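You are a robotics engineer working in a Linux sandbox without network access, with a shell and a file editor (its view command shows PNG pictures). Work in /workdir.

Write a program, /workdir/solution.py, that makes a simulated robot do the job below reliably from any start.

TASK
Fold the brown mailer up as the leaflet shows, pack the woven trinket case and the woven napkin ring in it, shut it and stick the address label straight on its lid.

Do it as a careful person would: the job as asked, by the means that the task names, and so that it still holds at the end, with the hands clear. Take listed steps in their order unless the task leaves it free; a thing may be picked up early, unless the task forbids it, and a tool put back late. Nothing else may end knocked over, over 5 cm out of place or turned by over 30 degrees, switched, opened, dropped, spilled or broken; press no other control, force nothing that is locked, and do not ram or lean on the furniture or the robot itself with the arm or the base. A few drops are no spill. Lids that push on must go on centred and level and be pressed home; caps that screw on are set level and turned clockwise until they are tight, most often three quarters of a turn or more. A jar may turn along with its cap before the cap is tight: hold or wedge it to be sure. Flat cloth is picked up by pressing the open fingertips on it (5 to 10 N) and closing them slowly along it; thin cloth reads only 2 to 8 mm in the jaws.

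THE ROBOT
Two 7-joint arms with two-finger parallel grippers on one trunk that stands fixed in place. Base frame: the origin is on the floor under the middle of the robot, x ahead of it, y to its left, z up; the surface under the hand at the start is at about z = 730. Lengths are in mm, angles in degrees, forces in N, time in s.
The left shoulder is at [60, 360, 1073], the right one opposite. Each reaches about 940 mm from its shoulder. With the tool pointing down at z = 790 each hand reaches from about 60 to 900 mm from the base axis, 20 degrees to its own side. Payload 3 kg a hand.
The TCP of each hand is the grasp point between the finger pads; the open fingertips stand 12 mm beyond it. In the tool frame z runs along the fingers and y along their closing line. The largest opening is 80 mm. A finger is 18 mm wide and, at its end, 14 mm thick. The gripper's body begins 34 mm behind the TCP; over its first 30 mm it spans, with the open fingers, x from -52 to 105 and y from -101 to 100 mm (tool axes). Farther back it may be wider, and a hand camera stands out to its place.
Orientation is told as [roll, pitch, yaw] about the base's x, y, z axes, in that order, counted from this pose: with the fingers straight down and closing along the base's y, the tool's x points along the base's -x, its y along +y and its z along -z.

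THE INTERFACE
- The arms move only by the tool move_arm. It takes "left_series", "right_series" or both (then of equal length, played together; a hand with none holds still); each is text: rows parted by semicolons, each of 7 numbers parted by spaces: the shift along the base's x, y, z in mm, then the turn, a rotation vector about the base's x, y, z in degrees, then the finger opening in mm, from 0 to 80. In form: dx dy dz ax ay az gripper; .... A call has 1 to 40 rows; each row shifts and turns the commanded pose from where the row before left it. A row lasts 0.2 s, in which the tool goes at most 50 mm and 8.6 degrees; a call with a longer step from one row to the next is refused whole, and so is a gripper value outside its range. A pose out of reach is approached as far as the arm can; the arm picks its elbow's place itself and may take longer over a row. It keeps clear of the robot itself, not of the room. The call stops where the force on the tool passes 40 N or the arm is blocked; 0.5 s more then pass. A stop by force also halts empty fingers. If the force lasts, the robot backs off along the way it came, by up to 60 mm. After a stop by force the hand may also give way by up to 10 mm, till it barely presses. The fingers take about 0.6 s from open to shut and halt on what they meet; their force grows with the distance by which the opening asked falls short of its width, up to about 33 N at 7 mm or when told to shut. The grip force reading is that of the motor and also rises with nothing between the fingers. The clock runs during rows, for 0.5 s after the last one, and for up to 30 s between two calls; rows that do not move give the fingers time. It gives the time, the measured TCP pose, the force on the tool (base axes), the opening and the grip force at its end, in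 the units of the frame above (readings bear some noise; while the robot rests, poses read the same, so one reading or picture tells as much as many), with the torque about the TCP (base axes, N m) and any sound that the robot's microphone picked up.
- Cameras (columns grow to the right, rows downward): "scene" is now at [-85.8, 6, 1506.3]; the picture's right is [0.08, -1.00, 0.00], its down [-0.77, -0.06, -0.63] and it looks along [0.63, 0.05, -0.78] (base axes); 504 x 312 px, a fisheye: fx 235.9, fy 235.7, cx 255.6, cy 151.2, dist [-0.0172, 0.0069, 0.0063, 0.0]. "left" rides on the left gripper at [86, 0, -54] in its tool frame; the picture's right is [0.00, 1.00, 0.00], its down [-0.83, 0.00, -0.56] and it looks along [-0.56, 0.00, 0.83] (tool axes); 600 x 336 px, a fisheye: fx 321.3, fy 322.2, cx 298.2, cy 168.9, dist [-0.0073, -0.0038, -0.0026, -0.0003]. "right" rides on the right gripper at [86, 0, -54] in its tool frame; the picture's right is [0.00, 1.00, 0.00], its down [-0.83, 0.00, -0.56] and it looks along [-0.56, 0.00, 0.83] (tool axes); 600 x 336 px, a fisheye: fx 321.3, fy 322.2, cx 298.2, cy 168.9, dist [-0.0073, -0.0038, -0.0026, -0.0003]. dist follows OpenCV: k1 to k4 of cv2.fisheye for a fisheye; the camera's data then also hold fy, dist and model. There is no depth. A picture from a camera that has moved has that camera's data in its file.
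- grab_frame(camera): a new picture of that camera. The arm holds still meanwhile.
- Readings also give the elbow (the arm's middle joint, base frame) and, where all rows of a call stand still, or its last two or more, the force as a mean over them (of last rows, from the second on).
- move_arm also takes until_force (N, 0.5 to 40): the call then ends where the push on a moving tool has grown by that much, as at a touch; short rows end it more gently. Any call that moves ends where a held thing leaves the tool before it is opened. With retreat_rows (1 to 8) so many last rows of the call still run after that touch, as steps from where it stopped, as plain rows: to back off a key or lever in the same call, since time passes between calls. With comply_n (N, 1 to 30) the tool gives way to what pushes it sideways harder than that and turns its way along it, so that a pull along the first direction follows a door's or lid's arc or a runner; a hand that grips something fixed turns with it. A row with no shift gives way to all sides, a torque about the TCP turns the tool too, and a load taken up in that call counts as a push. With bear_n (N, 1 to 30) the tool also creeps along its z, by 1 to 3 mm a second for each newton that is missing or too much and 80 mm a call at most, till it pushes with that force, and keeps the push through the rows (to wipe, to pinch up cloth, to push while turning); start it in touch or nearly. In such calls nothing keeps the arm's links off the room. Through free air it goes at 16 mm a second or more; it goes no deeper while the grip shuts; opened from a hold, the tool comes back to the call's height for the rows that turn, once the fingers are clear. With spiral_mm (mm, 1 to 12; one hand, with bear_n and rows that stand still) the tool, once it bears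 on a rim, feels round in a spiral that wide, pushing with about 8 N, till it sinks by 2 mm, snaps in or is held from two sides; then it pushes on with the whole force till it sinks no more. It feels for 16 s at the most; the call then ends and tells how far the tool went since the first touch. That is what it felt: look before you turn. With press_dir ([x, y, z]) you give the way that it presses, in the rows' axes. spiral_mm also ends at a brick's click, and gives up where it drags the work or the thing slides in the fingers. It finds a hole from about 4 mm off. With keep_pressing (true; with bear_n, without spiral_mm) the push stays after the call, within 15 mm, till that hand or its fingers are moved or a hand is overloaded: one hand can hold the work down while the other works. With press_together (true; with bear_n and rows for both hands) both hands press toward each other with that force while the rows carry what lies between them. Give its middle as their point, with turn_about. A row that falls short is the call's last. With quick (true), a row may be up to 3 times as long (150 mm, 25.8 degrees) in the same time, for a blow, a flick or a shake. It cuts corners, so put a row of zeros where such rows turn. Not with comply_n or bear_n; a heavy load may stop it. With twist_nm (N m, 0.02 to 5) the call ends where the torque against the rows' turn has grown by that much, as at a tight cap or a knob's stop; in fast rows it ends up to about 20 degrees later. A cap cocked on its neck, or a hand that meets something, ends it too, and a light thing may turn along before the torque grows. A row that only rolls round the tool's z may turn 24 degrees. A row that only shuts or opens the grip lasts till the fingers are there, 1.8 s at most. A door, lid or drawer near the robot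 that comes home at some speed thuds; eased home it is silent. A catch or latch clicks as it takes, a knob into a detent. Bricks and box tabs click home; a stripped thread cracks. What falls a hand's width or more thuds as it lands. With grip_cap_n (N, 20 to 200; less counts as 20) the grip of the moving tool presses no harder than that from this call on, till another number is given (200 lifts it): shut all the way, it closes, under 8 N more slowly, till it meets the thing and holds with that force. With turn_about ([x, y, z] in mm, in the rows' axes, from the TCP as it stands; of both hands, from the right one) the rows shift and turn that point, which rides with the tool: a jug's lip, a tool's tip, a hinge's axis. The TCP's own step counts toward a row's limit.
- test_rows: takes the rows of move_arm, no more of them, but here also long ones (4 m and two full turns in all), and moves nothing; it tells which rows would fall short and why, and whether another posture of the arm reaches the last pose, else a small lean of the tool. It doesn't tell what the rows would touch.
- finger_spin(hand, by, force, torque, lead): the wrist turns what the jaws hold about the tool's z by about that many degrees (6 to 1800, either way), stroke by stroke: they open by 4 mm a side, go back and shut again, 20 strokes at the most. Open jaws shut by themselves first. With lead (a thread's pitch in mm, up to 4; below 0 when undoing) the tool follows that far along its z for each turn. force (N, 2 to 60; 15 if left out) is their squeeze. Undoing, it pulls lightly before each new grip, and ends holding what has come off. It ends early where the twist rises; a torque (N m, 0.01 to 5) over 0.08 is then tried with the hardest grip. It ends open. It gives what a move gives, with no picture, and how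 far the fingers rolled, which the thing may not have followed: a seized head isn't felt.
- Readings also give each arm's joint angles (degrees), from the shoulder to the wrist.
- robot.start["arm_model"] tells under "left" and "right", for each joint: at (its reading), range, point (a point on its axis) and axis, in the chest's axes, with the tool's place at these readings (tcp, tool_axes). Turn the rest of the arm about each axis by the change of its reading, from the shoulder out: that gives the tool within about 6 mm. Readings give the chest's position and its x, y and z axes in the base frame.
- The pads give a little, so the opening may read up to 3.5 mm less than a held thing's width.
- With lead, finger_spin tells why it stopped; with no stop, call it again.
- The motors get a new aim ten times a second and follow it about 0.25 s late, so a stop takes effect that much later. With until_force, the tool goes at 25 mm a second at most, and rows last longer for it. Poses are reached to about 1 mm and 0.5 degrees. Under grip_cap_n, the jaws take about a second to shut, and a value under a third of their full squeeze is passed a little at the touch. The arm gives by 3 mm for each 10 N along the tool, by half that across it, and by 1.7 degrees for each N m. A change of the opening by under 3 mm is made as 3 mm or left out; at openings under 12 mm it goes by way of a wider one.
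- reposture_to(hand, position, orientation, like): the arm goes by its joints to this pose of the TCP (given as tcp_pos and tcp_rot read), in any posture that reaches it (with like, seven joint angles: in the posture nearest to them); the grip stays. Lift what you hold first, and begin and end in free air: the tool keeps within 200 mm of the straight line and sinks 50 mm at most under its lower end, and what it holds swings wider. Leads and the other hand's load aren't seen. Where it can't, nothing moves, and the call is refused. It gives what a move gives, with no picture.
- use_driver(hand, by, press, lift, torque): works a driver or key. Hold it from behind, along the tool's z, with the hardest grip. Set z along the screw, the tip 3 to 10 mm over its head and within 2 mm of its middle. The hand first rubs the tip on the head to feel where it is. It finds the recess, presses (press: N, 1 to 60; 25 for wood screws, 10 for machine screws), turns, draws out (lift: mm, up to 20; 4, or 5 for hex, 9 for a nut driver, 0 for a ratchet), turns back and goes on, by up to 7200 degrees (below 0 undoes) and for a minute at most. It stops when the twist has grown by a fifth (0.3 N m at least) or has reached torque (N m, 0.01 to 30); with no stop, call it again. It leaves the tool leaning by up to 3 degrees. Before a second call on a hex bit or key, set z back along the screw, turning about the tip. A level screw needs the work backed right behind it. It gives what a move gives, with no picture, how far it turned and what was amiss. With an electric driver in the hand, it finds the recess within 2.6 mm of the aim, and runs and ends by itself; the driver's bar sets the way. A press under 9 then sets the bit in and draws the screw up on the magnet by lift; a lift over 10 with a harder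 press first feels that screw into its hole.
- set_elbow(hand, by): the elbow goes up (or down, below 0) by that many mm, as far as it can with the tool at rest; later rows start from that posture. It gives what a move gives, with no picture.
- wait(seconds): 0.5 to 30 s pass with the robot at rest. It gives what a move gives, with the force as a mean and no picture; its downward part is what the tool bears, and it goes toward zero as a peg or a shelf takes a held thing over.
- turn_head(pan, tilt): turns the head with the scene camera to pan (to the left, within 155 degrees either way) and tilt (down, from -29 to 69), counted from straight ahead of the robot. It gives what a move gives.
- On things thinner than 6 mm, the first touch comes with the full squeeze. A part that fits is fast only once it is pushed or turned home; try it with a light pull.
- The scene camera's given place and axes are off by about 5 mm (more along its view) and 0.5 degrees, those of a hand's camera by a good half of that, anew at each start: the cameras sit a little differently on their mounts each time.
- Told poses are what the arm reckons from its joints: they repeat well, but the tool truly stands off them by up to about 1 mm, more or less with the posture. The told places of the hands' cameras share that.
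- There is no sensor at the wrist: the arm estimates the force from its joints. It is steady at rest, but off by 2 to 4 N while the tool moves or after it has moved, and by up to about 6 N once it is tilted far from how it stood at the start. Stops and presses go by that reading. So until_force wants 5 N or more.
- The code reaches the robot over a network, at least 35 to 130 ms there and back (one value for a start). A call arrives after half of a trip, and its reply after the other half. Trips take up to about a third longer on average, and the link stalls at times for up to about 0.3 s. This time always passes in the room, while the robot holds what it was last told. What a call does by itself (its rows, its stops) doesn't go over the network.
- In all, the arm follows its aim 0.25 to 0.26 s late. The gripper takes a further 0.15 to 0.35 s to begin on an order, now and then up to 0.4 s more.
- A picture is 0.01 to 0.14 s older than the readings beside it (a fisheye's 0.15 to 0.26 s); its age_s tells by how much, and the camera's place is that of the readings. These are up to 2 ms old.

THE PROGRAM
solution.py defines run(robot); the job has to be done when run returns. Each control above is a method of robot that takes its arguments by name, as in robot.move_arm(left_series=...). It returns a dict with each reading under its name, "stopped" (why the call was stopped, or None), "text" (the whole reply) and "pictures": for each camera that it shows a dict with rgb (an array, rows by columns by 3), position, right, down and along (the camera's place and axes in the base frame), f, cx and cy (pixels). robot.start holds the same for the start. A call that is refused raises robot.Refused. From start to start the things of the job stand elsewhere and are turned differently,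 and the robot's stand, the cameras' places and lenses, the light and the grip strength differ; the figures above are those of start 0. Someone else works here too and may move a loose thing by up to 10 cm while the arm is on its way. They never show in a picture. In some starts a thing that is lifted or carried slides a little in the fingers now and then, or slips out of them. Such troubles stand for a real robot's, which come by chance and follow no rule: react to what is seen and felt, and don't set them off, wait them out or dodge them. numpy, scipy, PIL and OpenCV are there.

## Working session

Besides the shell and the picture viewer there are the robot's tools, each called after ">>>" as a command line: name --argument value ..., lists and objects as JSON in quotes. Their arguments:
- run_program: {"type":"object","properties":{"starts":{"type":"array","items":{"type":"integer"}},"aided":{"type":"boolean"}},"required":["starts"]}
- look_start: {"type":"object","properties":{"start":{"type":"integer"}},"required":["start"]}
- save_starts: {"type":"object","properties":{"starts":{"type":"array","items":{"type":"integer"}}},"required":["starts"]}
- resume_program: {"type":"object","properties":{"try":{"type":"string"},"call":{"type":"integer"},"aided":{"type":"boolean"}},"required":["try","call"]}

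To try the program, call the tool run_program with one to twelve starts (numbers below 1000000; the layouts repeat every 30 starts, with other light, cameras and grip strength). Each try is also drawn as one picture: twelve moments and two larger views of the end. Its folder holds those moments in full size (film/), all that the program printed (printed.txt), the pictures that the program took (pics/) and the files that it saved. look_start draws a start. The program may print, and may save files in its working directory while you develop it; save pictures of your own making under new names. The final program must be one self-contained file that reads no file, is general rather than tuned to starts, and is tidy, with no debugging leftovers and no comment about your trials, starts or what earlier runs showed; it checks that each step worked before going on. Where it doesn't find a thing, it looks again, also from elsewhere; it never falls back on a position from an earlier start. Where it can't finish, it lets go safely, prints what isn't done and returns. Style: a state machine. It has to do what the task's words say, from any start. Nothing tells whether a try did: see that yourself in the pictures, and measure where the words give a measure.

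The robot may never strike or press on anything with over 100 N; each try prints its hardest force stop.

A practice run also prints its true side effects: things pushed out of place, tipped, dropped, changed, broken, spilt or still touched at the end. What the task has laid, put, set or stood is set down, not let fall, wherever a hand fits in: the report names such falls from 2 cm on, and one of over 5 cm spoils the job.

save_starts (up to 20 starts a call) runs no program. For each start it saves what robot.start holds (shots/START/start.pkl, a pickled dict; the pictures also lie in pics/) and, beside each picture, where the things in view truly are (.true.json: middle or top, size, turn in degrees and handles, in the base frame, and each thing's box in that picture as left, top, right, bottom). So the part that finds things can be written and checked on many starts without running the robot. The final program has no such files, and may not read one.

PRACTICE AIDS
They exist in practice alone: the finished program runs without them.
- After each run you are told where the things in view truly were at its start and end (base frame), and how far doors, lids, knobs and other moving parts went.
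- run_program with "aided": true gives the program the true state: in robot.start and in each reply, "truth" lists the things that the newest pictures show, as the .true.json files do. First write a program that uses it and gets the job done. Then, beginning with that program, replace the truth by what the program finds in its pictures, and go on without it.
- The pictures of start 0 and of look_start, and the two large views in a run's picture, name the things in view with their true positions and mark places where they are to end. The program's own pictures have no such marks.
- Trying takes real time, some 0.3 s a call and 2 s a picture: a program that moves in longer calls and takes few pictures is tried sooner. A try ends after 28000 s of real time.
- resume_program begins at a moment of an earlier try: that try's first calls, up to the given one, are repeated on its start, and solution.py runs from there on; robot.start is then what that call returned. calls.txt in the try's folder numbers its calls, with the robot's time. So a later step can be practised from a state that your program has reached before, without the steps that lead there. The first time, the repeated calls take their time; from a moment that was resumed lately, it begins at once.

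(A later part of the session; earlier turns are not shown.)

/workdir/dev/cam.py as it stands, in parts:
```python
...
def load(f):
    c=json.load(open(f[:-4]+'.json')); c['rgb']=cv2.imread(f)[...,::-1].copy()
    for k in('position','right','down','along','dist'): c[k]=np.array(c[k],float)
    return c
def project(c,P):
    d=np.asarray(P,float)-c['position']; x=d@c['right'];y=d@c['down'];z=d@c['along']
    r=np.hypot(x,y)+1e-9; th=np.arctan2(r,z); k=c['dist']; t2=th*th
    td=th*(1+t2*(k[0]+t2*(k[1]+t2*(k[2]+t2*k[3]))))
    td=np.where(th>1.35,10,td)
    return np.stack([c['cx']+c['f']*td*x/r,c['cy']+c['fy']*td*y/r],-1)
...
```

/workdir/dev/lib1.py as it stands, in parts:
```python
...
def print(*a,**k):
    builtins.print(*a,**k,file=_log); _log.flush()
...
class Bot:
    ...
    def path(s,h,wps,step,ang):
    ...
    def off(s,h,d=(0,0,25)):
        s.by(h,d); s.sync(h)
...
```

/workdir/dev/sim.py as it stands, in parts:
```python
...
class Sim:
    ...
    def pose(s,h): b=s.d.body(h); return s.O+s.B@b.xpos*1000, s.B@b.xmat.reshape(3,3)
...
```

View /workdir/pics/a.png

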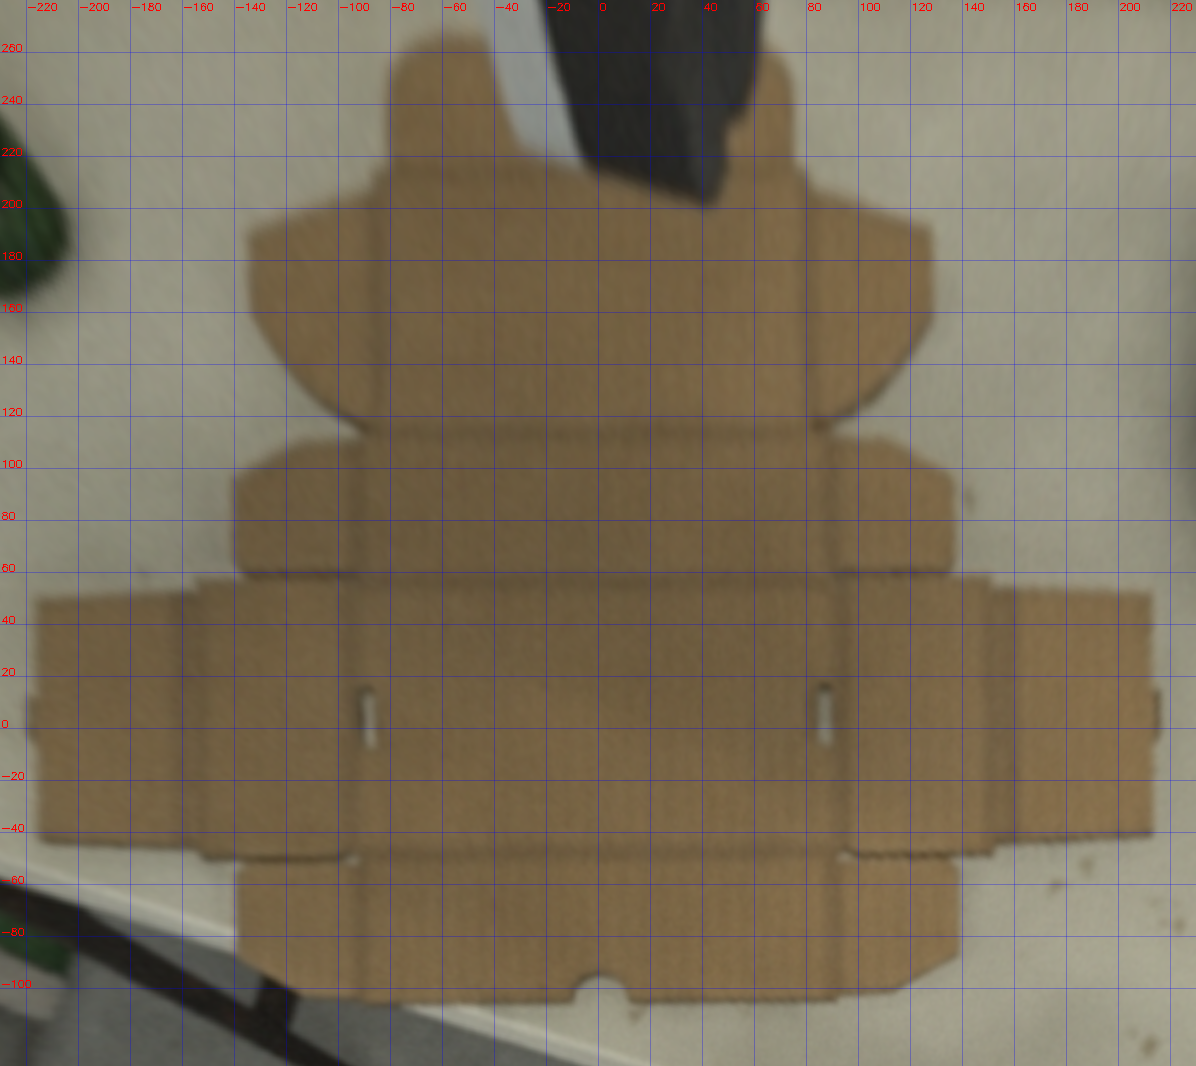

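```bash
mkdir -p /workdir/fin; cd /workdir/fin; cat > p1.py <<'EOF'
"""Fold the mailer, pack the trinket case and the napkin ring, shut it and label it.

Places are mostly told in the mailer's own frame: the origin lies on the table under the
middle of its floor, u runs to its right, v toward its lid and w upward. Units are mm,
degrees and N. A side is +1 for the mailer's right and -1 for its left.
"""
import itertools
import math
import re
from collections import namedtuple

import cv2
import numpy as np
from scipy import ndimage
from scipy.spatial.transform import Rotation

LEFT, RIGHT = "left", "right"
HAND = {-1: LEFT, 1: RIGHT}
TABLE = 730.0
SQUARE = -90.0          # yaw of a frame whose v points straight away from the robot
U, V, W = np.eye(3)


class Trouble(Exception):
    """A step did not work out."""


# ---------------------------------------------------------------- geometry

def vec(*values):
    return np.array(values, float)


def sin(degrees):
    return math.sin(math.radians(degrees))


def cos(degrees):
    return math.cos(math.radians(degrees))


def wrap(degrees):
    return (degrees + 180) % 360 - 180


def rot(axis, degrees):
    axis = np.asarray(axis, float)
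    return Rotation.from_rotvec(axis / np.linalg.norm(axis) * degrees, degrees=True).as_matrix()


def grid(*axes):
    return np.array(list(itertools.product(*axes)), float)


class Frame:
    """A place and a turn on the table top."""

    def __init__(self, x, y, yaw):
        self.x, self.y, self.yaw = float(x), float(y), wrap(float(yaw))
        self.origin = vec(x, y, TABLE)
        self.axes = np.array([[cos(yaw), -sin(yaw), 0], [sin(yaw), cos(yaw), 0], [0, 0, 1]])

    def to_base(self, points):
        return np.asarray(points, float) @ self.axes.T + self.origin

    def to_local(self, points):
        return (np.asarray(points, float) - self.origin) @ self.axes

    def moved(self, du=0.0, dv=0.0, turn=0.0):
        return Frame(*self.to_base((du, dv, 0))[:2], self.yaw + turn)

    def offset(self, other):
        """The other frame's shift (u, v) and turn as seen from this one."""
        return vec(*self.to_local(other.origin)[:2], wrap(other.yaw - self.yaw))

    def near(self, other, distance, turn):
        offset = self.offset(other)
        return np.hypot(*offset[:2]) <= distance and abs(offset[2]) <= turn


ROOM = Frame(0, 0, SQUARE)


# ---------------------------------------------------------------- shapes

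def rectangle(u0, u1, v0, v1):
    return [(u0, v0), (u1, v0), (u1, v1), (u0, v1)]


def along_outline(corners, spacing):
    """Points along a closed outline, and the outline's direction at each."""
    corners = np.asarray(corners, float)
    points, directions = [], []
    for a, b in zip(corners, np.roll(corners, -1, 0)):
        length = np.linalg.norm(b - a)
        count = max(1, round(length / spacing))
        points += [a + (b - a) * (i + 0.5) / count for i in range(count)]
        directions += [(b - a) / length] * count
    return np.array(points), np.array(directions)


class Shape:
    """Flat faces that make up a thing; only the edges of the firm ones are measured."""

    def __init__(self, firm, loose=()):
        self.faces = []
        for face in [*firm, *loose]:
            face = np.asarray(face, float)
            steps = np.linspace(0, 1, 4, endpoint=False)[None, :, None]
            rim = face[:, None] + (np.roll(face, -1, 0) - face)[:, None] * steps
            self.faces.append(rim.reshape(-1, 3))
        outlines = [along_outline(face, 5) for face in firm]
        self.points, self.directions = (np.vstack(part) for part in zip(*outlines))


def card(outline, place=lambda points: points):
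    """The two faces of a panel of card, from its outline in the flat blank."""
    return [place(np.array([(u, v, w) for u, v in outline], float)) for w in (0, CARD)]


def hinged(point, axis, degrees):
    return lambda points: (points - point) @ rot(axis, degrees).T + point


def block(u, v, w0, w1):
    bottom, top = ([(*corner, w) for corner in rectangle(-u, u, -v, v)] for w in (w0, w1))
    return [bottom, top] + [[bottom[i - 1], bottom[i], top[i], top[i - 1]] for i in range(4)]


def both_sides(outline):
    return [[(side * u, v) for u, v in outline] for side in (1, -1)]


CARD = 2.8
WALL = 57.0
FRONT_HINGE, BACK_HINGE = vec(0, -51.5, 1.4), vec(0, 51.5, 1.4)
FRONT_EDGE = -108.5
SIDE_HINGE = 93.3
LID_V, LID_W, LID_DEPTH = 53.5, 58.4, 99.7
NOOK = vec(137.5, 53, 0)    # the inner corner between an ear and a side flap
EAR = [(90, 54), (137.5, 54), (137.5, 92), (112, 106.5), (90, 107)]
FLAP = [(93.3, -53), (150.3, -53), (150.3, -49), (212.7, -46), (212.7, 46), (150.3, 49),
        (150.3, 53), (93.3, 53)]
WING = [(82, 110), (100, 120), (110, 128), (120, 140), (129, 154), (129, 184), (82, 201)]
TUCK = [(-77, 208.2), (77, 208.2), (77, 238), (71, 252), (57, 258), (-57, 258), (-71, 252),
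        (-77, 238)]
FLOOR = [rectangle(-93.3, 93.3, -51.5, 51.5)]
LID = [rectangle(-82, 82, 108.5, 208.2), TUCK, *both_sides(WING)]
BACK = [rectangle(-90, 90, 51.5, 108.5), *both_sides(EAR)]
FRONT = [[(u, -v) for u, v in outline] for outline in BACK]


def cards(outlines, place=lambda points: points):
    return [face for outline in outlines for face in card(outline, place)]


BLANK = Shape(cards(FLOOR + both_sides(FLAP) + FRONT + BACK + LID))
UPRIGHT_LID = cards(LID, hinged(BACK_HINGE, U, 90))
RAISED = {side: Shape(cards([flap]), block(90, 53, 0, 59) + UPRIGHT_LID)
          for side, flap in zip((1, -1), both_sides(FLAP))}
TRAY = Shape(block(94.7, 52.9, 0, 59), UPRIGHT_LID)
PARCEL = Shape(block(94.7, 52.9, 0, 59))

LABEL_W = 75.0              # the label's height on its feeder
LABEL = Shape([[(u, v, LABEL_W) for u, v in rectangle(-30, 30, -40, 40)]])
FEEDER_V = 43.0             # the feeder's middle behind the label's

Thing = namedtuple("Thing", "name colour radius height")
CASE = Thing("trinket case", "red", 28.0, 22.0)
RING = Thing("napkin ring", "green", 25.5, 21.0)

EOF
cat > t_col.py <<'EOF'
import sys,json,glob,pickle
exec(open('/workdir/fin/p1.py').read())
sys.path.insert(0,'/workdir/dev')
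from cam import load,project
np.set_printoptions(precision=2,suppress=True,linewidth=200)
def truth(n):
    T={}
    for f in glob.glob(f'/workdir/shots/{n}/pics/*.true.json'):
        for t in json.load(open(f))['things']: T[t['name']]=t
    return T
if __name__=='__main__':
  for camn in('scene','left','right'):
    S={}
    for n in range(30):
        T=truth(n); c=load(f'/workdir/shots/{n}/pics/000_{camn}.png'); im=c['rgb'].astype(float)
        def col(P):
            q=np.round(project(c,P)).astype(int); ok=(q[:,0]>=0)&(q[:,0]<im.shape[1])&(q[:,1]>=0)&(q[:,1]<im.shape[0]); return im[q[ok,1],q[ok,0]]
        t=col(grid(np.arange(400,700,15),np.arange(-450,450,15),[730])); t=np.median(t[t[:,2]>=np.percentile(t[:,2],50)],0)
        F=lambda k:Frame(*T[k]['centre'][:2],T[k]['yaw']); a=np.linspace(0,6.2,20)
        L=F('address label')
        for k,P in dict(card=F('brown mailer').to_base(grid(range(-70,70,10),range(-90,200,10),[2.8])),red=F('woven trinket case').to_base(grid(range(-15,16,5),range(-15,16,5),[22])),green=F('woven napkin ring').to_base(np.c_[22*np.cos(a),22*np.sin(a),a*0+14]),feeder=L.to_base(grid([-50,-45,45,50],range(30,90,10),[73])),label=L.to_base(grid([-26,26],range(-30,35,5),[75]))).items():
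            x=col(P)
            if len(x)>len(P)*.9: S.setdefault(k,[]).append(np.median(x,0)/t)
        S.setdefault('table',[]).append(t)
    for k,v in S.items():
        v=np.array(v); print(camn,k,len(v),np.percentile(v,[8,50,92],axis=0).T.round(2).tolist(),' R-B',np.percentile((v[:,0]-v[:,2])/(v[:,0]+v[:,2]),[4,50,96]),' G-B',np.percentile((v[:,1]-v[:,2])/(v[:,1]+v[:,2]),[4,50,96]),' G-R',np.percentile((v[:,1]-v[:,0])/(v[:,1]+v[:,0]),[4,50,96]))
EOF
python3 t_col.py
```

```text
scene card 30 [[0.77, 0.81, 0.84], [0.65, 0.68, 0.71], [0.51, 0.54, 0.57]]  R-B [0.19 0.2  0.2 ]  G-B [0.11 0.12 0.12]  G-R [-0.09 -0.08 -0.08]
scene red 30 [[0.55, 0.6, 0.67], [0.2, 0.23, 0.27], [0.17, 0.2, 0.24]]  R-B [0.44 0.5  0.55]  G-B [0.04 0.07 0.1 ]  G-R [-0.49 -0.44 -0.39]
scene green 30 [[0.26, 0.38, 0.47], [0.31, 0.4, 0.5], [0.24, 0.35, 0.47]]  R-B [0.   0.02 0.07]  G-B [0.03 0.05 0.14]  G-R [0.01 0.03 0.11]
scene feeder 30 [[0.33, 0.36, 0.56], [0.36, 0.39, 0.57], [0.4, 0.44, 0.6]]  R-B [-0.11 -0.09 -0.04]  G-B [-0.07 -0.06 -0.02]  G-R [0.01 0.03 0.05]
scene label 30 [[0.69, 1.16, 1.4], [0.69, 1.18, 1.42], [0.71, 1.24, 1.5]]  R-B [-0.04 -0.03 -0.01]  G-B [-0.03 -0.02 -0.02]  G-R [-0.    0.01  0.01]
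scene table 30 [[138.0, 151.5, 184.04], [129.92, 150.0, 165.72], [116.28, 135.5, 151.04]]  R-B [0.02 0.07 0.12]  G-B [0.02 0.05 0.08]  G-R [-0.06 -0.01  0.01]
left table 30 [[139.28, 161.0, 178.68], [137.0, 156.0, 177.04], [122.96, 139.5, 164.8]]  R-B [0.02 0.06 0.11]  G-B [0.02 0.05 0.07]  G-R [-0.03 -0.01  0.01]
left green 20 [[0.24, 0.29, 0.37], [0.29, 0.35, 0.42], [0.22, 0.27, 0.37]]  R-B [0.   0.02 0.05]  G-B [0.04 0.11 0.16]  G-R [0.03 0.09 0.13]
left red 23 [[0.6, 0.66, 0.73], [0.23, 0.26, 0.29], [0.2, 0.23, 0.26]]  R-B [0.45 0.5  0.51]  G-B [0.04 0.06 0.09]  G-R [-0.46 -0.44 -0.41]
left card 7 [[0.82, 0.86, 0.92], [0.7, 0.73, 0.79], [0.55, 0.58, 0.62]]  R-B [0.19 0.2  0.2 ]  G-B [0.11 0.12 0.12]  G-R [-0.08 -0.08 -0.07]
right feeder 26 [[0.34, 0.37, 0.41], [0.37, 0.4, 0.44], [0.42, 0.45, 0.5]]  R-B [-0.11 -0.1  -0.09]  G-B [-0.07 -0.06 -0.05]  G-R [0.03 0.04 0.05]
right label 21 [[1.15, 1.29, 1.47], [1.17, 1.3, 1.49], [1.21, 1.35, 1.55]]  R-B [-0.04 -0.02 -0.01]  G-B [-0.03 -0.02 -0.01]  G-R [-0.    0.01  0.01]
right table 30 [[136.64, 155.5, 195.16], [137.32, 148.5, 187.48], [121.8, 135.5, 168.4]]  R-B [0.03 0.07 0.11]  G-B [0.03 0.04 0.08]  G-R [-0.04 -0.02  0.  ]
right red 17 [[0.57, 0.63, 0.69], [0.22, 0.25, 0.27], [0.18, 0.21, 0.23]]  R-B [0.46 0.49 0.53]  G-B [0.05 0.07 0.09]  G-R [-0.47 -0.44 -0.42]
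right green 11 [[0.21, 0.23, 0.33], [0.27, 0.3, 0.37], [0.17, 0.22, 0.3]]  R-B [0.02 0.05 0.09]  G-B [0.08 0.17 0.23]  G-R [0.06 0.11 0.16]
right card 3 [[0.76, 0.81, 0.9], [0.64, 0.68, 0.78], [0.51, 0.54, 0.62]]  R-B [0.19 0.19 0.2 ]  G-B [0.11 0.12 0.12]  G-R [-0.09 -0.08 -0.07]
```

```bash
cd /workdir/fin; cat > p2.py <<'EOF'

# ---------------------------------------------------------------- seeing

class Shot:
    """A fisheye picture. Its colours are told relative to those of the table top."""

    def __init__(self, camera, picture, mount=None):
        self.camera = camera
        self.mount = np.zeros(6) if mount is None else mount
        self.position = vec(*picture["position"])
        self.axes = np.column_stack([picture["right"], picture["down"], picture["along"]])
        self.focal = vec(picture["f"], picture.get("fy", picture["f"]))
        self.centre = vec(picture["cx"], picture["cy"])
        self.distortion = [*picture.get("dist", (0, 0, 0, 0))][::-1] + [1]
        rgb = np.asarray(picture["rgb"], np.float32)
        self.rgb = rgb / self._table_colour(rgb)

    def _table_colour(self, rgb):
        spots = grid(range(300, 800, 8), range(-480, 480, 8), [TABLE])
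        colours = sample(rgb, self.project(spots))
        colours = colours[colours[:, 2] > 0]
        if len(colours) < 50:
            colours = rgb.reshape(-1, 3)
        bright = np.median(colours[colours[:, 2] >= np.percentile(colours[:, 2], 80)], 0)
        r, g, b = (colours / bright).T
        return np.median(colours[(abs(r - b) < 0.1 * (r + b)) & (g > 0.55)], 0).astype(np.float32)

    def project(self, points, mount=None):
        """Pixels of points in the base frame; mount corrects the camera's told pose."""
        mount = self.mount if mount is None else mount
        local = (np.asarray(points, float) - self.position) @ self.axes - mount[:3]
        local = local @ Rotation.from_rotvec(mount[3:], degrees=True).as_matrix()
        radius = np.hypot(local[..., 0], local[..., 1]) + 1e-9
        angle = np.minimum(np.arctan2(radius, local[..., 2]), 1.4)
        scale = angle * np.polyval(self.distortion, angle ** 2) / radius
        return self.centre + self.focal * local[..., :2] * scale[..., None]

    def in_view(self, pixels, margin=0):
        size = vec(*self.rgb.shape[1::-1]) - 1
        return ((pixels >= margin) & (pixels <= size - margin)).all(-1)

    def top_view(self, xs, ys, height):
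        """The picture laid out on a level plane (rows along x), and that plane's points."""
        x, y = np.meshgrid(xs, ys, indexing="ij")
        points = np.dstack([x, y, np.full(x.shape, TABLE + height)])
        return sample(self.rgb, self.project(points), outside=1.0), points[..., :2]

    def silhouette(self, shape, frame, zoom=1):
        rows, columns = self.rgb.shape[:2]
        mask = np.zeros((rows * zoom, columns * zoom), np.uint8)
        for face in shape.faces:
            outline = self.project(frame.to_base(face)) * zoom
            cv2.fillPoly(mask, [np.round(outline * 16).astype(np.int32)], 1, shift=4)
        return mask


def sample(image, pixels, outside=0.0):
    """Values of an image between its pixels."""
    at = np.moveaxis(pixels[..., ::-1], -1, 0)
    if image.ndim == 2:
        return ndimage.map_coordinates(image, at, order=1, cval=outside, output=np.float32)
    return np.stack([sample(image[..., i], pixels, outside) for i in range(3)], -1)


def contrast(a, b):
    return (a - b) / (a + b + 0.02)


def colour_mask(rgb, colour):
    r, g, b = np.moveaxis(cv2.GaussianBlur(rgb, (0, 0), 0.8), -1, 0)
    red = contrast(r, g) > 0.25
    if colour == "red":
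        return red & (r > 0.2)
    if colour == "brown":
        return (contrast(r, b) > 0.11) & (r > 0.2) & (contrast(r, g) > 0.03) & ~red
    if colour == "green":
        return (g < 0.68) & (contrast(2 * g, r + b) > 0.02) & (contrast(r, g) < 0.02)
    if colour == "blue":
        return (g < 0.62) & (contrast(b, r) > 0.03)
    return g > 0.8


def brownness(rgb):
    return rgb[..., 0] - rgb[..., 2]


def brightness(rgb):
    return rgb.mean(-1) / 2


def blobs(mask, closing=0):
    """The filled patches of a mask, the largest first."""
    mask = mask.astype(np.uint8)
    if closing:
        disc = cv2.getStructuringElement(cv2.MORPH_ELLIPSE, (2 * closing + 1,) * 2)
        mask = cv2.morphologyEx(mask, cv2.MORPH_CLOSE, disc)
    outlines = cv2.findContours(mask, cv2.RETR_EXTERNAL, cv2.CHAIN_APPROX_NONE)[0]
    for outline in sorted(outlines, key=cv2.contourArea, reverse=True)[:12]:
        yield cv2.drawContours(np.zeros_like(mask), [outline], -1, 1, -1) > 0


def search(shot, shape, guesses):
    """The rough frame of a brown shape: the best that any of the guesses slides into."""
    brown = colour_mask(shot.rgb, "brown")
    distance = np.minimum(ndimage.distance_transform_edt(~brown), shot.focal[0] / 8)
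    points = np.vstack(shape.faces)
    points = points[::max(1, len(points) // 150)]

    def cost(frames):
        pixels = shot.project([frame.to_base(points) for frame in frames])
        seen = shot.in_view(pixels)
        return ((sample(distance, pixels) * seen).sum(1) + 2 * (~seen).sum(1)) / len(points)

    def slide(frame, steps):
        for step in steps:
            for _ in range(8):
                moves = grid(*[(0, -step, step)] * 2, (0, -step / 3, step / 3))
                frames = [frame.moved(*move) for move in moves]
                best = int(np.argmin(cost(frames)))
                frame = frames[best]
                if best == 0:
                    break
        return frame

    frames = [slide(guess, (30, 12)) for guess in guesses]
    frames = [slide(frames[i], (6, 3)) for i in np.argsort(cost(frames))[:3]]
    return frames[int(np.argmin(cost(frames)))]


def read_edges(shot, shape, frame, reach, channel):
    """Where a shape's silhouette truly runs in a picture, within reach (pixels) of the guess."""
    base = frame.to_base(shape.points)
    pixels = shot.project(base)
    tangents = shot.project(base + shape.directions @ frame.axes.T) - pixels
    normals = tangents[:, ::-1] * (1, -1) / (np.linalg.norm(tangents, axis=1)[:, None] + 1e-9)
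    cover = shot.silhouette(shape, frame, zoom=4)
    ahead, behind = (sample(cover, 4 * (pixels + d * normals)) > 0 for d in (0.7, -0.7))
    normals[ahead] *= -1
    keep = (ahead != behind) & shot.in_view(pixels, reach + 3)
    keep &= sample(cover, 4 * (pixels + 4 * normals)) == 0
    pixels, normals = pixels[keep], normals[keep]
    offsets = np.arange(-reach - 3, reach + 3.1, 0.25)
    profiles = sample(channel(shot.rgb), pixels[:, None] + normals[:, None] * offsets[:, None])
    drops = -ndimage.gaussian_filter1d(profiles, 4, order=1, mode="nearest")[:, 12:-12] * 4
    found = offsets[12:-12][drops.argmax(1)]
    sharp = (drops.max(1) > 0.025) & (abs(found) < reach)
    return shape.points[keep], normals, pixels + normals * found[:, None], sharp


def fit(shots, shape, guess, slack=(15, 15, 6), channel=brownness, calibrate=False):
    """Fit a shape's frame to its edges. Gives the frame and the share of edges that agree.

    slack tells how far the guess may be off. With calibrate the mounts of the cameras are
    fitted too and left in the shots.
    """
    cameras = sorted({shot.camera for shot in shots}) if calibrate else []
    spread = vec(*slack, *(2.5, 2.5, 3, 0.3, 0.3, 0.3) * len(cameras))
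    state = np.zeros(len(spread))

    def mount(shot, x):
        return x[3 + 6 * cameras.index(shot.camera):][:6] if calibrate else shot.mount

    def misses(x):
        frame = guess.moved(*x[:3])
        return np.concatenate([
            ((shot.project(frame.to_base(points), mount(shot, x)) - found) * normals).sum(1)
            for shot, (points, normals, found, _) in zip(shots, readings)])

    for reach in (14, 8, 4, 3):
        readings = [read_edges(shot, shape, guess.moved(*state[:3]), reach, channel)
                    for shot in shots]
        sharp = np.concatenate([reading[3] for reading in readings])
        if sharp.sum() < 12:
            return guess, 0.0
        for _ in range(4):
            miss = misses(state)
            slopes = np.array([(misses(state + d) - miss) / 0.01
                               for d in np.eye(len(state)) * 0.01])
            weighted = slopes * sharp / (1 + (miss / (reach / 4)) ** 2) / 2
            state = state - np.linalg.solve(weighted @ slopes.T + np.diag(spread ** -2),
                                            weighted @ miss + state / spread ** 2)
        for shot in shots:
            shot.mount = mount(shot, state)
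    return guess.moved(*state[:3]), float((sharp & (abs(misses(state)) < 1.5)).mean())


def strongest_drop(profile, positions):
    """Where a profile falls most steeply toward its start, and by how much per step."""
    slope = ndimage.gaussian_filter1d(profile, 1.5, order=1, mode="nearest")
    return float(positions[slope.argmax()]), float(slope.max())


def front_edge(shot, xs, ys):
    """x of the table's front edge: the step from the table down to the darker floor."""
    view, _ = shot.top_view(xs, ys, 0)
    plain = ~colour_mask(view, "brown").any(0) & (view != 1).all((0, 2))
    if plain.sum() < 10:
        plain[:] = True
    return strongest_drop(np.median(view[:, plain, 2], 1), xs)


def left_end(shot, edge):
    """y of the table's left end, which shows as a faint straight step."""
    ys = np.arange(400, 780, 4.0)
    view, _ = shot.top_view(np.arange(edge + 120, edge + 430, 4.0), ys, 0)
    slopes = ndimage.gaussian_filter1d(view.mean(-1), 1.5, order=1, mode="nearest")
    return float(ys[abs(np.median(slopes, 0)).argmax()])


def find_thing(shot, thing, xs, ys, base=0.0):
    """(x, y) of a round thing of its colour and size within the given ranges, or None."""
    view, points = shot.top_view(xs, ys, base + thing.height / 2)
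    cell = xs[1] - xs[0]
    for blob in blobs(colour_mask(view, thing.colour), closing=round(5 / cell)):
        hull = cv2.convexHull(points[blob].astype(np.float32))
        width, length = sorted(cv2.minAreaRect(hull)[1])
        if 1.3 < width / thing.radius < 2.7 and length / thing.radius < 3.8:
            moments = cv2.moments(hull)
            return vec(moments["m10"], moments["m01"]) / moments["m00"]
    return None


def find_label(shot, xs, ys):
    """The label's frame (v from its free end into the feeder): white on dark blue."""
    view, points = shot.top_view(xs, ys, LABEL_W)
    cell = xs[1] - xs[0]
    for feeder in blobs(colour_mask(view, "blue"), closing=round(6 / cell)):
        if not 7000 < feeder.sum() * cell ** 2 < 45000:
            continue
        hull = cv2.convexHull(cv2.findNonZero(feeder.astype(np.uint8)))
        within = cv2.fillConvexPoly(np.zeros(feeder.shape, np.uint8), hull, 1)
        within = ndimage.binary_erosion(within, iterations=round(4 / cell))
        for label in blobs(colour_mask(view, "white") & within, closing=round(8 / cell)):
            box = cv2.minAreaRect(points[label].astype(np.float32))
            width, length = sorted(box[1])
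            if 45 < width < 80 and 60 < length < 105:
                heading = box[2] + (90 if box[1][1] > box[1][0] else 0)
                return Frame(*box[0], (heading + 90) % 180 - 180)
    return None


def find_leaflet(shot, edge, mailer):
    """(x of its foot, y of its middle), from the brown drawings on it; None if unseen."""
    view, points = shot.top_view(np.arange(edge + 330, edge + 560, 4.0),
                                 np.arange(-500, 500, 4.0), 0)
    on_mailer = ndimage.binary_dilation(shot.silhouette(BLANK, mailer), iterations=5)
    pixels = shot.project(np.dstack([points, np.full(view.shape[:2], TABLE)]))
    drawn = colour_mask(view, "brown") & (sample(on_mailer.astype(np.uint8), pixels) == 0)
    drawn = points[ndimage.binary_opening(drawn, iterations=2)]
    if len(drawn) < 100:
        return None
    return np.percentile(drawn[:, 0], 2) - 35, np.percentile(drawn[:, 1], (2, 98)).mean()

EOF
cat > t_scene.py <<'EOF'
import sys,json,glob,pickle,time
exec(open('/workdir/fin/p1.py').read()+open('/workdir/fin/p2.py').read())
sys.path.insert(0,'/workdir/dev')
from cam import load
np.set_printoptions(precision=0,suppress=True,linewidth=200)
def truth(n):
    T={}
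    for f in glob.glob(f'/workdir/shots/{n}/pics/*.true.json'):
        for t in json.load(open(f))['things']: T[t['name']]=t
    return T
FR=lambda t:Frame(*t['centre'][:2],t['yaw'])
if __name__=='__main__':
  out={}
  for n in range(30):
    T=truth(n); t0=time.time(); s=Shot('scene',load(f'/workdir/shots/{n}/pics/000_scene.png'))
    e,st=front_edge(s,np.arange(195,560,2.),np.arange(-380,380,4.))
    xs,ys=np.arange(e-10,e+520,2.),np.arange(-600,600,2.)
    m=search(s,BLANK,[Frame(e+220,0,a).moved(0,-50) for a in range(0,360,20)]); m2,q=fit([s],BLANK,m)
    it=[find_thing(s,k,xs,ys) for k in(CASE,RING)]
    it=[None if p is None else p-T[k]['centre'][:2] for p,k in zip(it,('woven trinket case','woven napkin ring'))]
    l=find_label(s,xs,ys); lf=find_leaflet(s,e,m2); le=left_end(s,e)
    print('%2d edge %d %.3f left %d'%(n,e,st,le),FR(T['brown mailer']).offset(m),FR(T['brown mailer']).offset(m2),'%.2f'%q,*it,'lab',l and FR(T['address label']).offset(l),'leaf',lf and vec(lf[0]-e,lf[1]),T.get('leaflet',{}).get('centre',''),'%.1fs'%(time.time()-t0))
    out[n]=(e,le,lf)
  pickle.dump(out,open('/workdir/fin/scene.pkl','wb'))
EOF
python3 t_scene.py
```

```text
 0 edge 335 0.073 left 588 [-2.  9.  0.] [-1.  7. -0.] 0.99 [10.  6.] [10.  5.] lab [-0. 13.  2.] leaf [439. 102.]  0.3s
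 1 edge 337 0.065 left 576 [  2. -11.   0.] [ 0. -8. -0.] 1.00 [10.  1.] [ 8. -0.] lab [ 6. 12.  3.] leaf [451.  10.]  0.3s
 2 edge 229 0.083 left 636 [-3.  4.  2.] [-5.  1.  1.] 0.98 [-1.  9.] [-5.  6.] lab [ -5.  12. -88.] leaf [439.  64.]  0.3s
 3 edge 231 0.089 left 524 [1. 7. 0.] [2. 5. 0.] 0.99 [ 4. -2.] [ 1. -2.] lab [1. 8. 0.] leaf [451. -60.] [791.0, -52.0, 863.0] 0.3s
 4 edge 243 0.090 left 488 [-5. 18.  0.] [-6. 15.  0.] 1.00 [16.  9.] [18.  7.] lab [-4. 15.  1.] leaf [ 443. -222.]  0.3s
 5 edge 329 0.056 left 632 [-4. -1.  0.] [-6. -4.  0.] 0.99 [-1.  8.] [-3.  7.] lab [-7.  3.  2.] leaf [463.  78.]  0.3s
 6 edge 331 0.045 left 588 [-7.  4. -1.] [-6.  3. -0.] 0.99 [9. 9.] [3. 7.] lab [-2.  4.  1.] leaf [431. -76.]  0.3s
 7 edge 389 0.058 left 628 [ 2. 14.  0.] [ 0. 12.  0.] 0.98 [17.  2.] [13. -0.] lab None leaf [415. 104.]  0.4s
 8 edge 285 0.050 left 632 [-9.  7.  0.] [-8.  5. -0.] 0.99 [13.  9.] [9. 9.] lab [ 2. 12.  3.] leaf [447.  62.]  0.3s
 9 edge 327 0.040 left 588 [ 4. 12.  0.] [ 2. 10.  0.] 0.98 [16.  6.] [10.  4.] lab [5. 8. 1.] leaf [443.  44.]  0.3s
10 edge 227 0.087 left 572 [ 4. -0.  1.] [ 1. -2. -0.] 0.98 [-2. -1.] [-4. -3.] lab [-3.  1.  2.] leaf [471. -58.]  0.3s
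11 edge 321 0.072 left 576 [3. 7. 0.] [ 1.  5. -0.] 0.99 [ 7. -0.] [ 3. -2.] lab [-1.  6. -1.] leaf [439.  94.]  0.3s
12 edge 225 0.066 left 572 [3. 2. 0.] [ 5.  5. -1.] 0.98 [-6. -3.] [-6. -4.] lab [ 7. -7. -2.] leaf None  0.3s
13 edge 335 0.052 left 680 [11.  4.  1.] [8. 4. 0.] 0.98 [12.  5.] [9. 2.] lab [-6.  5.  3.] leaf [455. 170.]  0.3s
14 edge 293 0.076 left 584 [-2. 17.  0.] [-4. 15. -1.] 0.96 [26.  3.] [19.  2.] lab [ 9. 16.  1.] leaf [471.  -4.]  0.3s
15 edge 279 0.067 left 632 [ 0. -1. -1.] [3. 1. 0.] 0.99 [2. 5.] [-1.  2.] lab [-1.  2. -1.] leaf [463.  30.]  0.3s
16 edge 333 0.048 left 576 [-7.  9. -1.] [-4.  5. -0.] 0.98 [6. 3.] [4. 2.] lab [-6.  3. -0.] leaf [483. -36.]  0.3s
17 edge 275 0.063 left 632 [-6. -3. -1.] [-3. -7. -0.] 0.99 [-4.  5.] [-6.  3.] lab [-5. -8.  0.] leaf [411. -42.] [805.0, -45.0, 863.0] 0.2s
18 edge 293 0.088 left 624 [12. -7.  0.] [12. -7.  0.] 0.98 [17.  0.] [16. -1.] lab None leaf [463. -52.] [848.0, -43.0, 863.0] 0.3s
19 edge 289 0.066 left 544 [-15.  10.   1.] [-14.   8.   1.] 0.99 [19. 15.] [19. 13.] lab [-17.  13.  -0.] leaf [475.  32.] [848.0, 26.0, 863.0] 0.2s
20 edge 307 0.049 left 580 [ 0. -1.  0.] [ 2. -6.  0.] 0.98 [-4.  4.] [-7.  2.] lab [-2. -8.  1.] leaf [459.  18.]  0.2s
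21 edge 313 0.061 left 480 [8. 3. 0.] [5. 8. 0.] 0.95 [-2.  6.] [-6.  5.] lab [-9. -6.  0.] leaf [ 423. -220.]  0.2s
22 edge 279 0.064 left 696 [-11.   2.  -1.] [-11.   1.  -1.] 0.99 [ 8. 15.] [ 4. 12.] lab [-6. -3.  2.] leaf [463.  16.]  0.3s
23 edge 287 0.080 left 628 [-3. 11.  0.] [-1.  8.  0.] 0.99 [11.  1.] [ 4. -3.] lab [-3.  8.  0.] leaf [463. 130.] [841.0, 130.0, 863.0] 0.3s
24 edge 467 0.081 left 532 [ 3. 10.  2.] [-1.  7.  1.] 0.99 [7. 6.] [5. 4.] lab [-36.   3.  50.] leaf [427.  12.]  0.2s
25 edge 225 0.084 left 572 [ 0. -3.  0.] [ 2. -6.  1.] 0.98 [-7. -1.] [-9. -0.] lab [-1. -2.  1.] leaf [427.  44.]  0.3s
26 edge 321 0.058 left 476 [-1. -1.  0.] [-3. -5.  0.] 0.99 [-7.  3.] [-8.  1.] lab [-1. -2.  0.] leaf [ 427. -244.]  0.3s
27 edge 339 0.065 left 584 [-11. -11.   1.] [-9. -7.  0.] 0.99 [13.  7.] [10.  5.] lab [ 2. 13.  0.] leaf [435.  76.] [864.0, 74.0, 863.0] 0.2s
28 edge 227 0.075 left 524 [-0.  2.  0.] [ 3.  3. -0.] 0.98 [ 2. -3.] [-2. -2.] lab [ 7. -4.  0.] leaf [475. -94.]  0.2s
29 edge 233 0.094 left 632 [-4.  3.  0.] [-2.  2.  1.] 0.98 [4. 5.] [-0.  2.] lab [-3.  4.  0.] leaf [475.  -9.]  0.2s
```

```bash
cd /workdir/fin; cat > t_lab.py <<'EOF'
from t_scene import *
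ims=[]
for n,cam in((2,'scene'),(18,'scene'),(8,'scene'),(20,'scene'),(2,'right'),(18,'right')):
    T=truth(n); s=Shot(cam,load(f'/workdir/shots/{n}/pics/000_{cam}.png')); x,y=T['address label']['centre'][:2]
    v,p=s.top_view(np.arange(x-130,x+150,1.),np.arange(y-120,y+120,1.),75)
    m=np.dstack([colour_mask(v,'blue'),colour_mask(v,'white'),v[...,1]<0.62])*255
    ims.append(np.vstack([np.clip(v[::-1,::-1,::-1]*160,0,255),m[::-1,::-1]]))
cv2.imwrite('/workdir/pics/a.png',np.hstack(ims).astype(np.uint8))
EOF
python3 t_lab.py
```

```text
(no output)
```

View /workdir/pics/a.png

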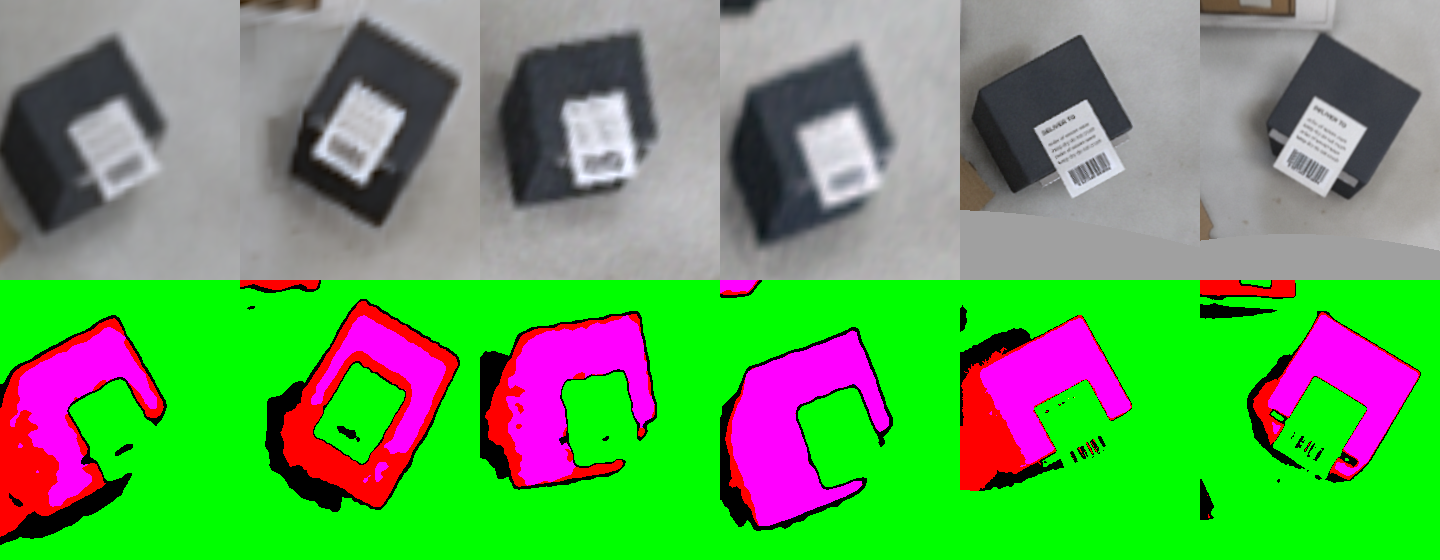

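```bash
cd /workdir/fin; python3 - <<'EOF'
s=open('p2.py').read()
a=s.index('def find_label'); b=s.index('def find_leaflet')
s=s[:a]+'''def find_label(shot, xs, ys):
    """The label's frame (v from its free end into the feeder): white with dark on three sides."""
    view, points = shot.top_view(xs, ys, LABEL_W)
    light = np.clip((view[..., 1] - 0.55) / 0.3, 0, 1).astype(np.float32)
    reach = np.arange(-120, 121, xs[1] - xs[0])
    offsets = grid(reach, reach, [0])
    best, found = 0.72, None
    for yaw in range(0, 360, 6):
        u, v, _ = (offsets @ Frame(0, 0, yaw).axes).T
        label = (abs(u) < 30) & (abs(v) < 40)
        rim = (abs(u) < 56) & (v > -14) & (v < 66) & ~label
        top = (abs(u) < 56) & (v >= 66) & (v < 98)
        kernel = label / label.sum() - 0.7 * rim / rim.sum() - 0.3 * top / top.sum()
        scores = cv2.filter2D(light, -1, kernel.reshape(len(reach), -1).astype(np.float32))
        at = np.unravel_index(scores.argmax(), scores.shape)
        if scores[at] > best:
            best, found = scores[at], Frame(*points[at], yaw)
    return found


'''+s[b:]
a=s.index('def strongest_drop'); b=s.index('def left_end')
s=s[:a]+'''def front_edge(shot, xs, ys):
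    """x of the table's front edge: the farthest clear step down to the darker floor, or None."""
    view, _ = shot.top_view(xs, ys, 0)
    slopes = ndimage.gaussian_filter1d(view[..., 2], 1.5, axis=0, order=1, mode="nearest")
    slopes[ndimage.binary_dilation(colour_mask(view, "brown") | (view == 1).all(-1),
                                   iterations=4)] = np.nan
    slope = np.array([np.nanmedian(row) if np.isfinite(row).sum() > 15 else 0 for row in slopes])
    peaks = (slope == ndimage.maximum_filter1d(slope, 7)) & (slope > max(0.012, slope.max() / 2))
    return float(xs[peaks].max()) if peaks.any() else None


'''+s[b:]
s=s.replace('''    if colour == "green":
        return (g < 0.68) & (contrast(2 * g, r + b) > 0.02) & (contrast(r, g) < 0.02)
    if colour == "blue":
        return (g < 0.62) & (contrast(b, r) > 0.03)
    return g > 0.8
''','''    return (g < 0.68) & (contrast(2 * g, r + b) > 0.02) & (contrast(r, g) < 0.02)
''')
open('p2.py','w').write(s)
s=open('t_scene.py').read()
s=s.replace("e,st=front_edge(s,np.arange(195,560,2.),np.arange(-380,380,4.))","e=front_edge(s,np.arange(195,560,2.),np.arange(-380,380,4.)); st=0").replace("l=find_label(s,xs,ys)","l=find_label(s,xs[::2],ys[::2])")
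s=s.replace("    out[n]=","""    for cam in('left','right'):
        h=Shot(cam,load(f'/workdir/shots/{n}/pics/000_{cam}.png')); l2=find_label(h,xs[::2],ys[::2])
        if l2: l3,q=fit([h],LABEL,l2,channel=brightness); print('        ',cam,'label',FR(T['address label']).offset(l2),np.array2string(FR(T['address label']).offset(l3),precision=1),'%.2f'%q,end='')
        it=[find_thing(h,k,xs,ys) for k in(CASE,RING)]; print('  ',*[None if p is None else p-T[k]['centre'][:2] for p,k in zip(it,('woven trinket case','woven napkin ring'))],end='')
    print()
    out[n]=""")
open('t_scene.py','w').write(s)
EOF
python3 t_scene.py | sed -E 's/\[[^]]*\] \[[^]]*\] (0\.9[0-9]|1\.00) \[[^]]*\] \[[^]]*\] lab/lab/' | paste - - | tr -s ' ' | cut -c1-200
```

```text
 0 edge 337 0.000 left 588 lab [ 2. 14. 2.] leaf [438. 102.] 0.4s	 None None right label [ 2. -2. 2.] [ 2.1 -2.5 -0. ] 1.00 None None
 1 edge 337 0.000 left 576 lab [ 7. 10. 3.] leaf [451. 10.] 0.3s	 None [-2. -1.] right label [-2. 1. 3.] [-1.5 -1.4 -0.1] 1.00 [1. 7.] [2. 2.]
 2 edge 227 0.000 left 636 lab [-4. 7. 1.] leaf [439. 64.] 0.3s	 [-2. -6.] [-3. -5.] right label [ 1. -0. 1.] [ 0.2 0.6 -0.2] 1.00 [0. 3.] None
 3 edge 233 0.000 left 524 lab [-0. 10. 0.] leaf [451. -58.] [791.0, -52.0, 863.0] 0.3s	 None [ 4. -1.] None [ -1. -16.]
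 4 edge 243 0.000 left 488 lab [-1. 18. 5.] leaf [ 443. -222.] 0.3s	 None [0. 2.] right label [-2. -2. -1.] [-1.1 -2.3 -0.1] 1.00 None [ 2. -10.]
 5 edge 327 0.000 left 632 lab [-9. 3. -1.] leaf [463. 78.] 0.3s	 left label [-437. 315. -61.] [-436.2 317. -57.3] 0.43 [4. 0.] [4. 2.] right label [ 3. 0. -1.] [ 3.9 -2. 0.8] 1.00 None None
 6 edge 331 0.000 left 588 lab [-3. 5. 1.] leaf [431. -76.] 0.3s	 [-4. -2.] None right label [-6. 0. 1.] [-4.9 -0. -0.5] 1.00 [ 2. -3.] [ 3. -7.]
 7 edge 389 0.000 left 628 lab [ 80. 175. -91.] leaf [415. 104.] 0.3s	 [ 0. -2.] [-1. -2.] right label [ 2. -2. -1.] [ 2.7 -4.4 -1.1] 0.95 [4. 7.] [ 5. -11.]
 8 edge 285 0.000 left 632 lab [ 4. 12. 2.] leaf [447. 62.] 0.3s	 [ 2. -6.] [ 0. -5.] right label [-1. 5. 2.] [-2.6 3. 0.6] 1.00 [ 4. 12.] None
 9 edge 323 0.000 left 584 lab [5. 9. 3.] leaf [447. 44.] 0.3s	 [ 0. -3.] None right label [-2. -1. -3.] [-1.2 -0.8 0. ] 1.00 None None
10 edge 227 0.000 left 572 lab [-3. -1. 4.] leaf [471. -58.] 0.3s	 [-3. 1.] None right label [ 1. -3. 4.] [ 0.2 -3. -0.2] 1.00 None None
11 edge 333 0.000 left 576 lab [-3. 9. -1.] leaf [431. 94.] 0.3s	 [ 2. -3.] [ 0. -2.] right label [ 1. 1. -1.] [ 1.2 -0.3 -0. ] 1.00 [-0. 1.] [ 2. -18.]
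12 edge 321 0.000 left 572 lab [ 5. -8. 1.] leaf [479. -34.] 0.3s	 left label [-425. -98. -95.] [-426.9 -98.5 -92.3] 0.38 [-1. -3.] [-3. -2.] right label [3. 5. 1.] [ 2.2 0.8 -0.2] 1.00 [2. 8.] [-1. 4
13 edge 337 0.000 left 684 lab [-6. 6. 3.] leaf [451. 170.] 0.4s	 [5. 0.] None right label [ 2. -2. 3.] [ 0.1 -1.6 0.3] 1.00 [1. 2.] None
14 edge 293 0.000 left 584 lab [ 8. 16. 1.] leaf [471. -4.] 0.3s	 [-4. -4.] [-3. -3.] [-3. -2.] None
15 edge 279 0.000 left 632 lab [-0. -1. 1.] leaf [463. 30.] 0.3s	 [-1. -2.] None right label [-0. -5. 1.] [ 0.3 -3.9 0. ] 1.00 None None
16 edge 333 0.000 left 576 lab [-7. 4. -1.] leaf [483. -36.] 0.3s	 left label [-754. -273. 5.] [-754.1 -273.4 5. ] 0.00 [-4. 3.] [-5. 4.] right label [ 3. 0. -1.] [ 1.8 -0.4 0.2] 1.00 None [-0. -1.]
17 edge 275 0.000 left 632 lab [ -6. -10. 3.] leaf [411. -42.] [805.0, -45.0, 863.0] 0.3s	 [-3. 1.] None None None
18 edge 293 0.000 left 624 lab [-8. 16. 1.] leaf [463. -52.] [848.0, -43.0, 863.0] 0.4s	 [ 1. -1.] [-2. -3.] right label [1. 3. 1.] [-0.8 1.7 -0.1] 0.95 None [5. 5.]
19 edge 289 0.000 left 544 lab [-15. 15. -1.] leaf [475. 32.] [848.0, 26.0, 863.0] 0.3s	 [4. 2.] [3. 1.] right label [ 3. -2. -1.] [ 3. -3.3 -0.2] 1.00 [-4. -2.] [-6. -5.]
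20 edge 321 0.000 left 580 lab [-3. -5. 3.] leaf [447. 19.] 0.4s	 left label [-361. 380. -111.] [-364.7 381. -110.7] 0.21 None [-2. -1.] right label [ 2. -3. 3.] [ 3. -4.7 0.6] 0.86 None [-7. 0.]
21 edge 325 0.000 left 480 lab [-13. -8. 6.] leaf [ 411. -220.] 0.4s	 None [-1. -0.] right label [-1. 4. 0.] [-1.1 2. -0.6] 1.00 None None
22 edge 279 0.000 left 696 lab [-8. -4. 1.] leaf [463. 16.] 0.4s	 [ 2. -0.] [ 1. -2.] right label [2. 4. 1.] [ 0.7 2. -0.1] 1.00 [3. 5.] [2. 0.]
23 edge 287 0.000 left 628 lab [-4. 9. 3.] leaf [463. 130.] [841.0, 130.0, 863.0] 0.4s	 [ 1. -1.] [-1. -2.] [2. 3.] [2. 0.]
24 edge 467 0.000 left 532 lab None leaf [427. 12.] 0.3s	 [ 2. -2.] [ 2. -3.] right label [1. 6. 1.] [ 3.1 3.6 -0.2] 0.79 None [7. 9.]
25 edge 225 0.000 left 572 lab [-1. -3. 5.] leaf [427. 44.] 0.4s	 None [-3. -1.] right label [ 4. -0. 5.] [ 2.8 -0.9 -0.6] 1.00 [ 3. -4.] [ 0. -5.]
26 edge 323 0.000 left 476 lab [-3. -5. 1.] leaf [ 423. -242.] 0.4s	 left label [-446. 225. -77.] [-445. 230. -86.1] 0.36 [3. 1.] None right label [-4. -1. 1.] [-4.7 -0.3 -0.6] 1.00 [ 7. 15.] None
27 edge 339 0.000 left 584 lab [-1. 14. 0.] leaf [435. 76.] [864.0, 74.0, 863.0] 0.4s	 [ 6. -6.] None right label [-2. -3. 0.] [-1.2 -2.4 -0.8] 1.00 [-1. 1.] None
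28 edge 225 0.000 left 524 lab [ 5. -4. 0.] leaf [475. -95.] 0.3s	 [ 4. -0.] None right label [1. 8. 0.] [ 1.9 6.5 -0.5] 1.00 [ 9. -4.] [ 9. -6.]
29 edge 231 0.000 left 632 lab [-4. 2. 0.] leaf [479. -12.] 0.3s	 [ 3. -2.] [ 3. -1.] right label [ 1. -1. 6.] [-0.4 0.4 0.1] 1.00 [-1. 1.] None
```

```bash
cd /workdir/runs; cat */log.txt */printed.txt | grep -E "!! \[|heard|held thing" | sed -E "s/\] \[.*//; s/[0-9]+(\.[0-9]+)?/N/g; s/left|right/H/g" | sort | uniq -c | sort -rn | cut -c1-330 | head -30; cat 058_start1/calls.txt | head; python3 - <<'EOF'
import pickle
S=pickle.load(open('/workdir/shots/0/start.pkl','rb')); print([k for k in S]); print(S['pictures']['left'].keys())
EOF
```

```text
     36    !! ['stopped in row N (H hand): the force on the tool passed its limit at N N (the readings are from after the stop); the commanded pose is now the measured one'
     20    !! ['stops so far: N, the hardest at N N']
     10    !! ['stopped in row N (H hand): the held thing H the tool; the commanded pose is now the measured one'
      9    !! ['H hand out of reach, approached as far as the arm can: row N (row N: joint N at its end (N is at the shoulder); short by N mm and N degrees)'
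      8    !! ['H hand out of reach, approached as far as the arm can: row N (row N: joint N at its end (N is at the shoulder); short by N mm and N degrees)', 'stops so far: N, the hardest at N N']
      5    !! ['H hand out of reach, approached as far as the arm can: row N (row N: the arm would meet the other arm; short by N mm and N degrees)'
      3    !! ['heard: click'
      3    !! ["stopped in row N (H hand): the force on the tool changed by as much as was asked; the commanded pose now lies on the row's line, as far along as the tool got"
      2    !! ['stops so far: N, the hardest at N N', 'stopped in row N (H hand): the force on the tool passed its limit at N N (the readings are from after the stop); the commanded pose is now the measured one']
      2    !! ['H hand out of reach, approached as far as the arm can: row N (row N: joint N, N at its end (N is at the shoulder); short by N mm and N degrees)'
      1    !! ['H_mean force: [-N, -N, N]', 'H_mean force: [-N, N, -N]'
1 3.6 s move_arm
2 5.0 s move_arm
3 6.3 s move_arm
4 8.1 s move_arm
5 8.2 s grab_frame
6 11.6 s move_arm
7 11.7 s grab_frame
8 14.9 s move_arm
9 15.0 s grab_frame
10 16.4 s move_arm
['stopped', 'text', 'clock', 'left_tcp_pos', 'left_tcp_rot', 'left_wrist_force', 'left_torque', 'left_finger_gap', 'left_grasp_force', 'left_joint angles', 'left_elbow', 'right_tcp_pos', 'right_tcp_rot', 'right_wrist_force', 'right_torque', 'right_finger_gap', 'right_grasp_force', 'right_joint angles', 'right_elbow', 'chest position', 'chest axes', 'head pan, tilt', 'pictures', 'arm_model']
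dict_keys(['position', 'right', 'down', 'along', 'f', 'cx', 'cy', 'fy', 'dist', 'model', 'age_s', 'rgb'])
```

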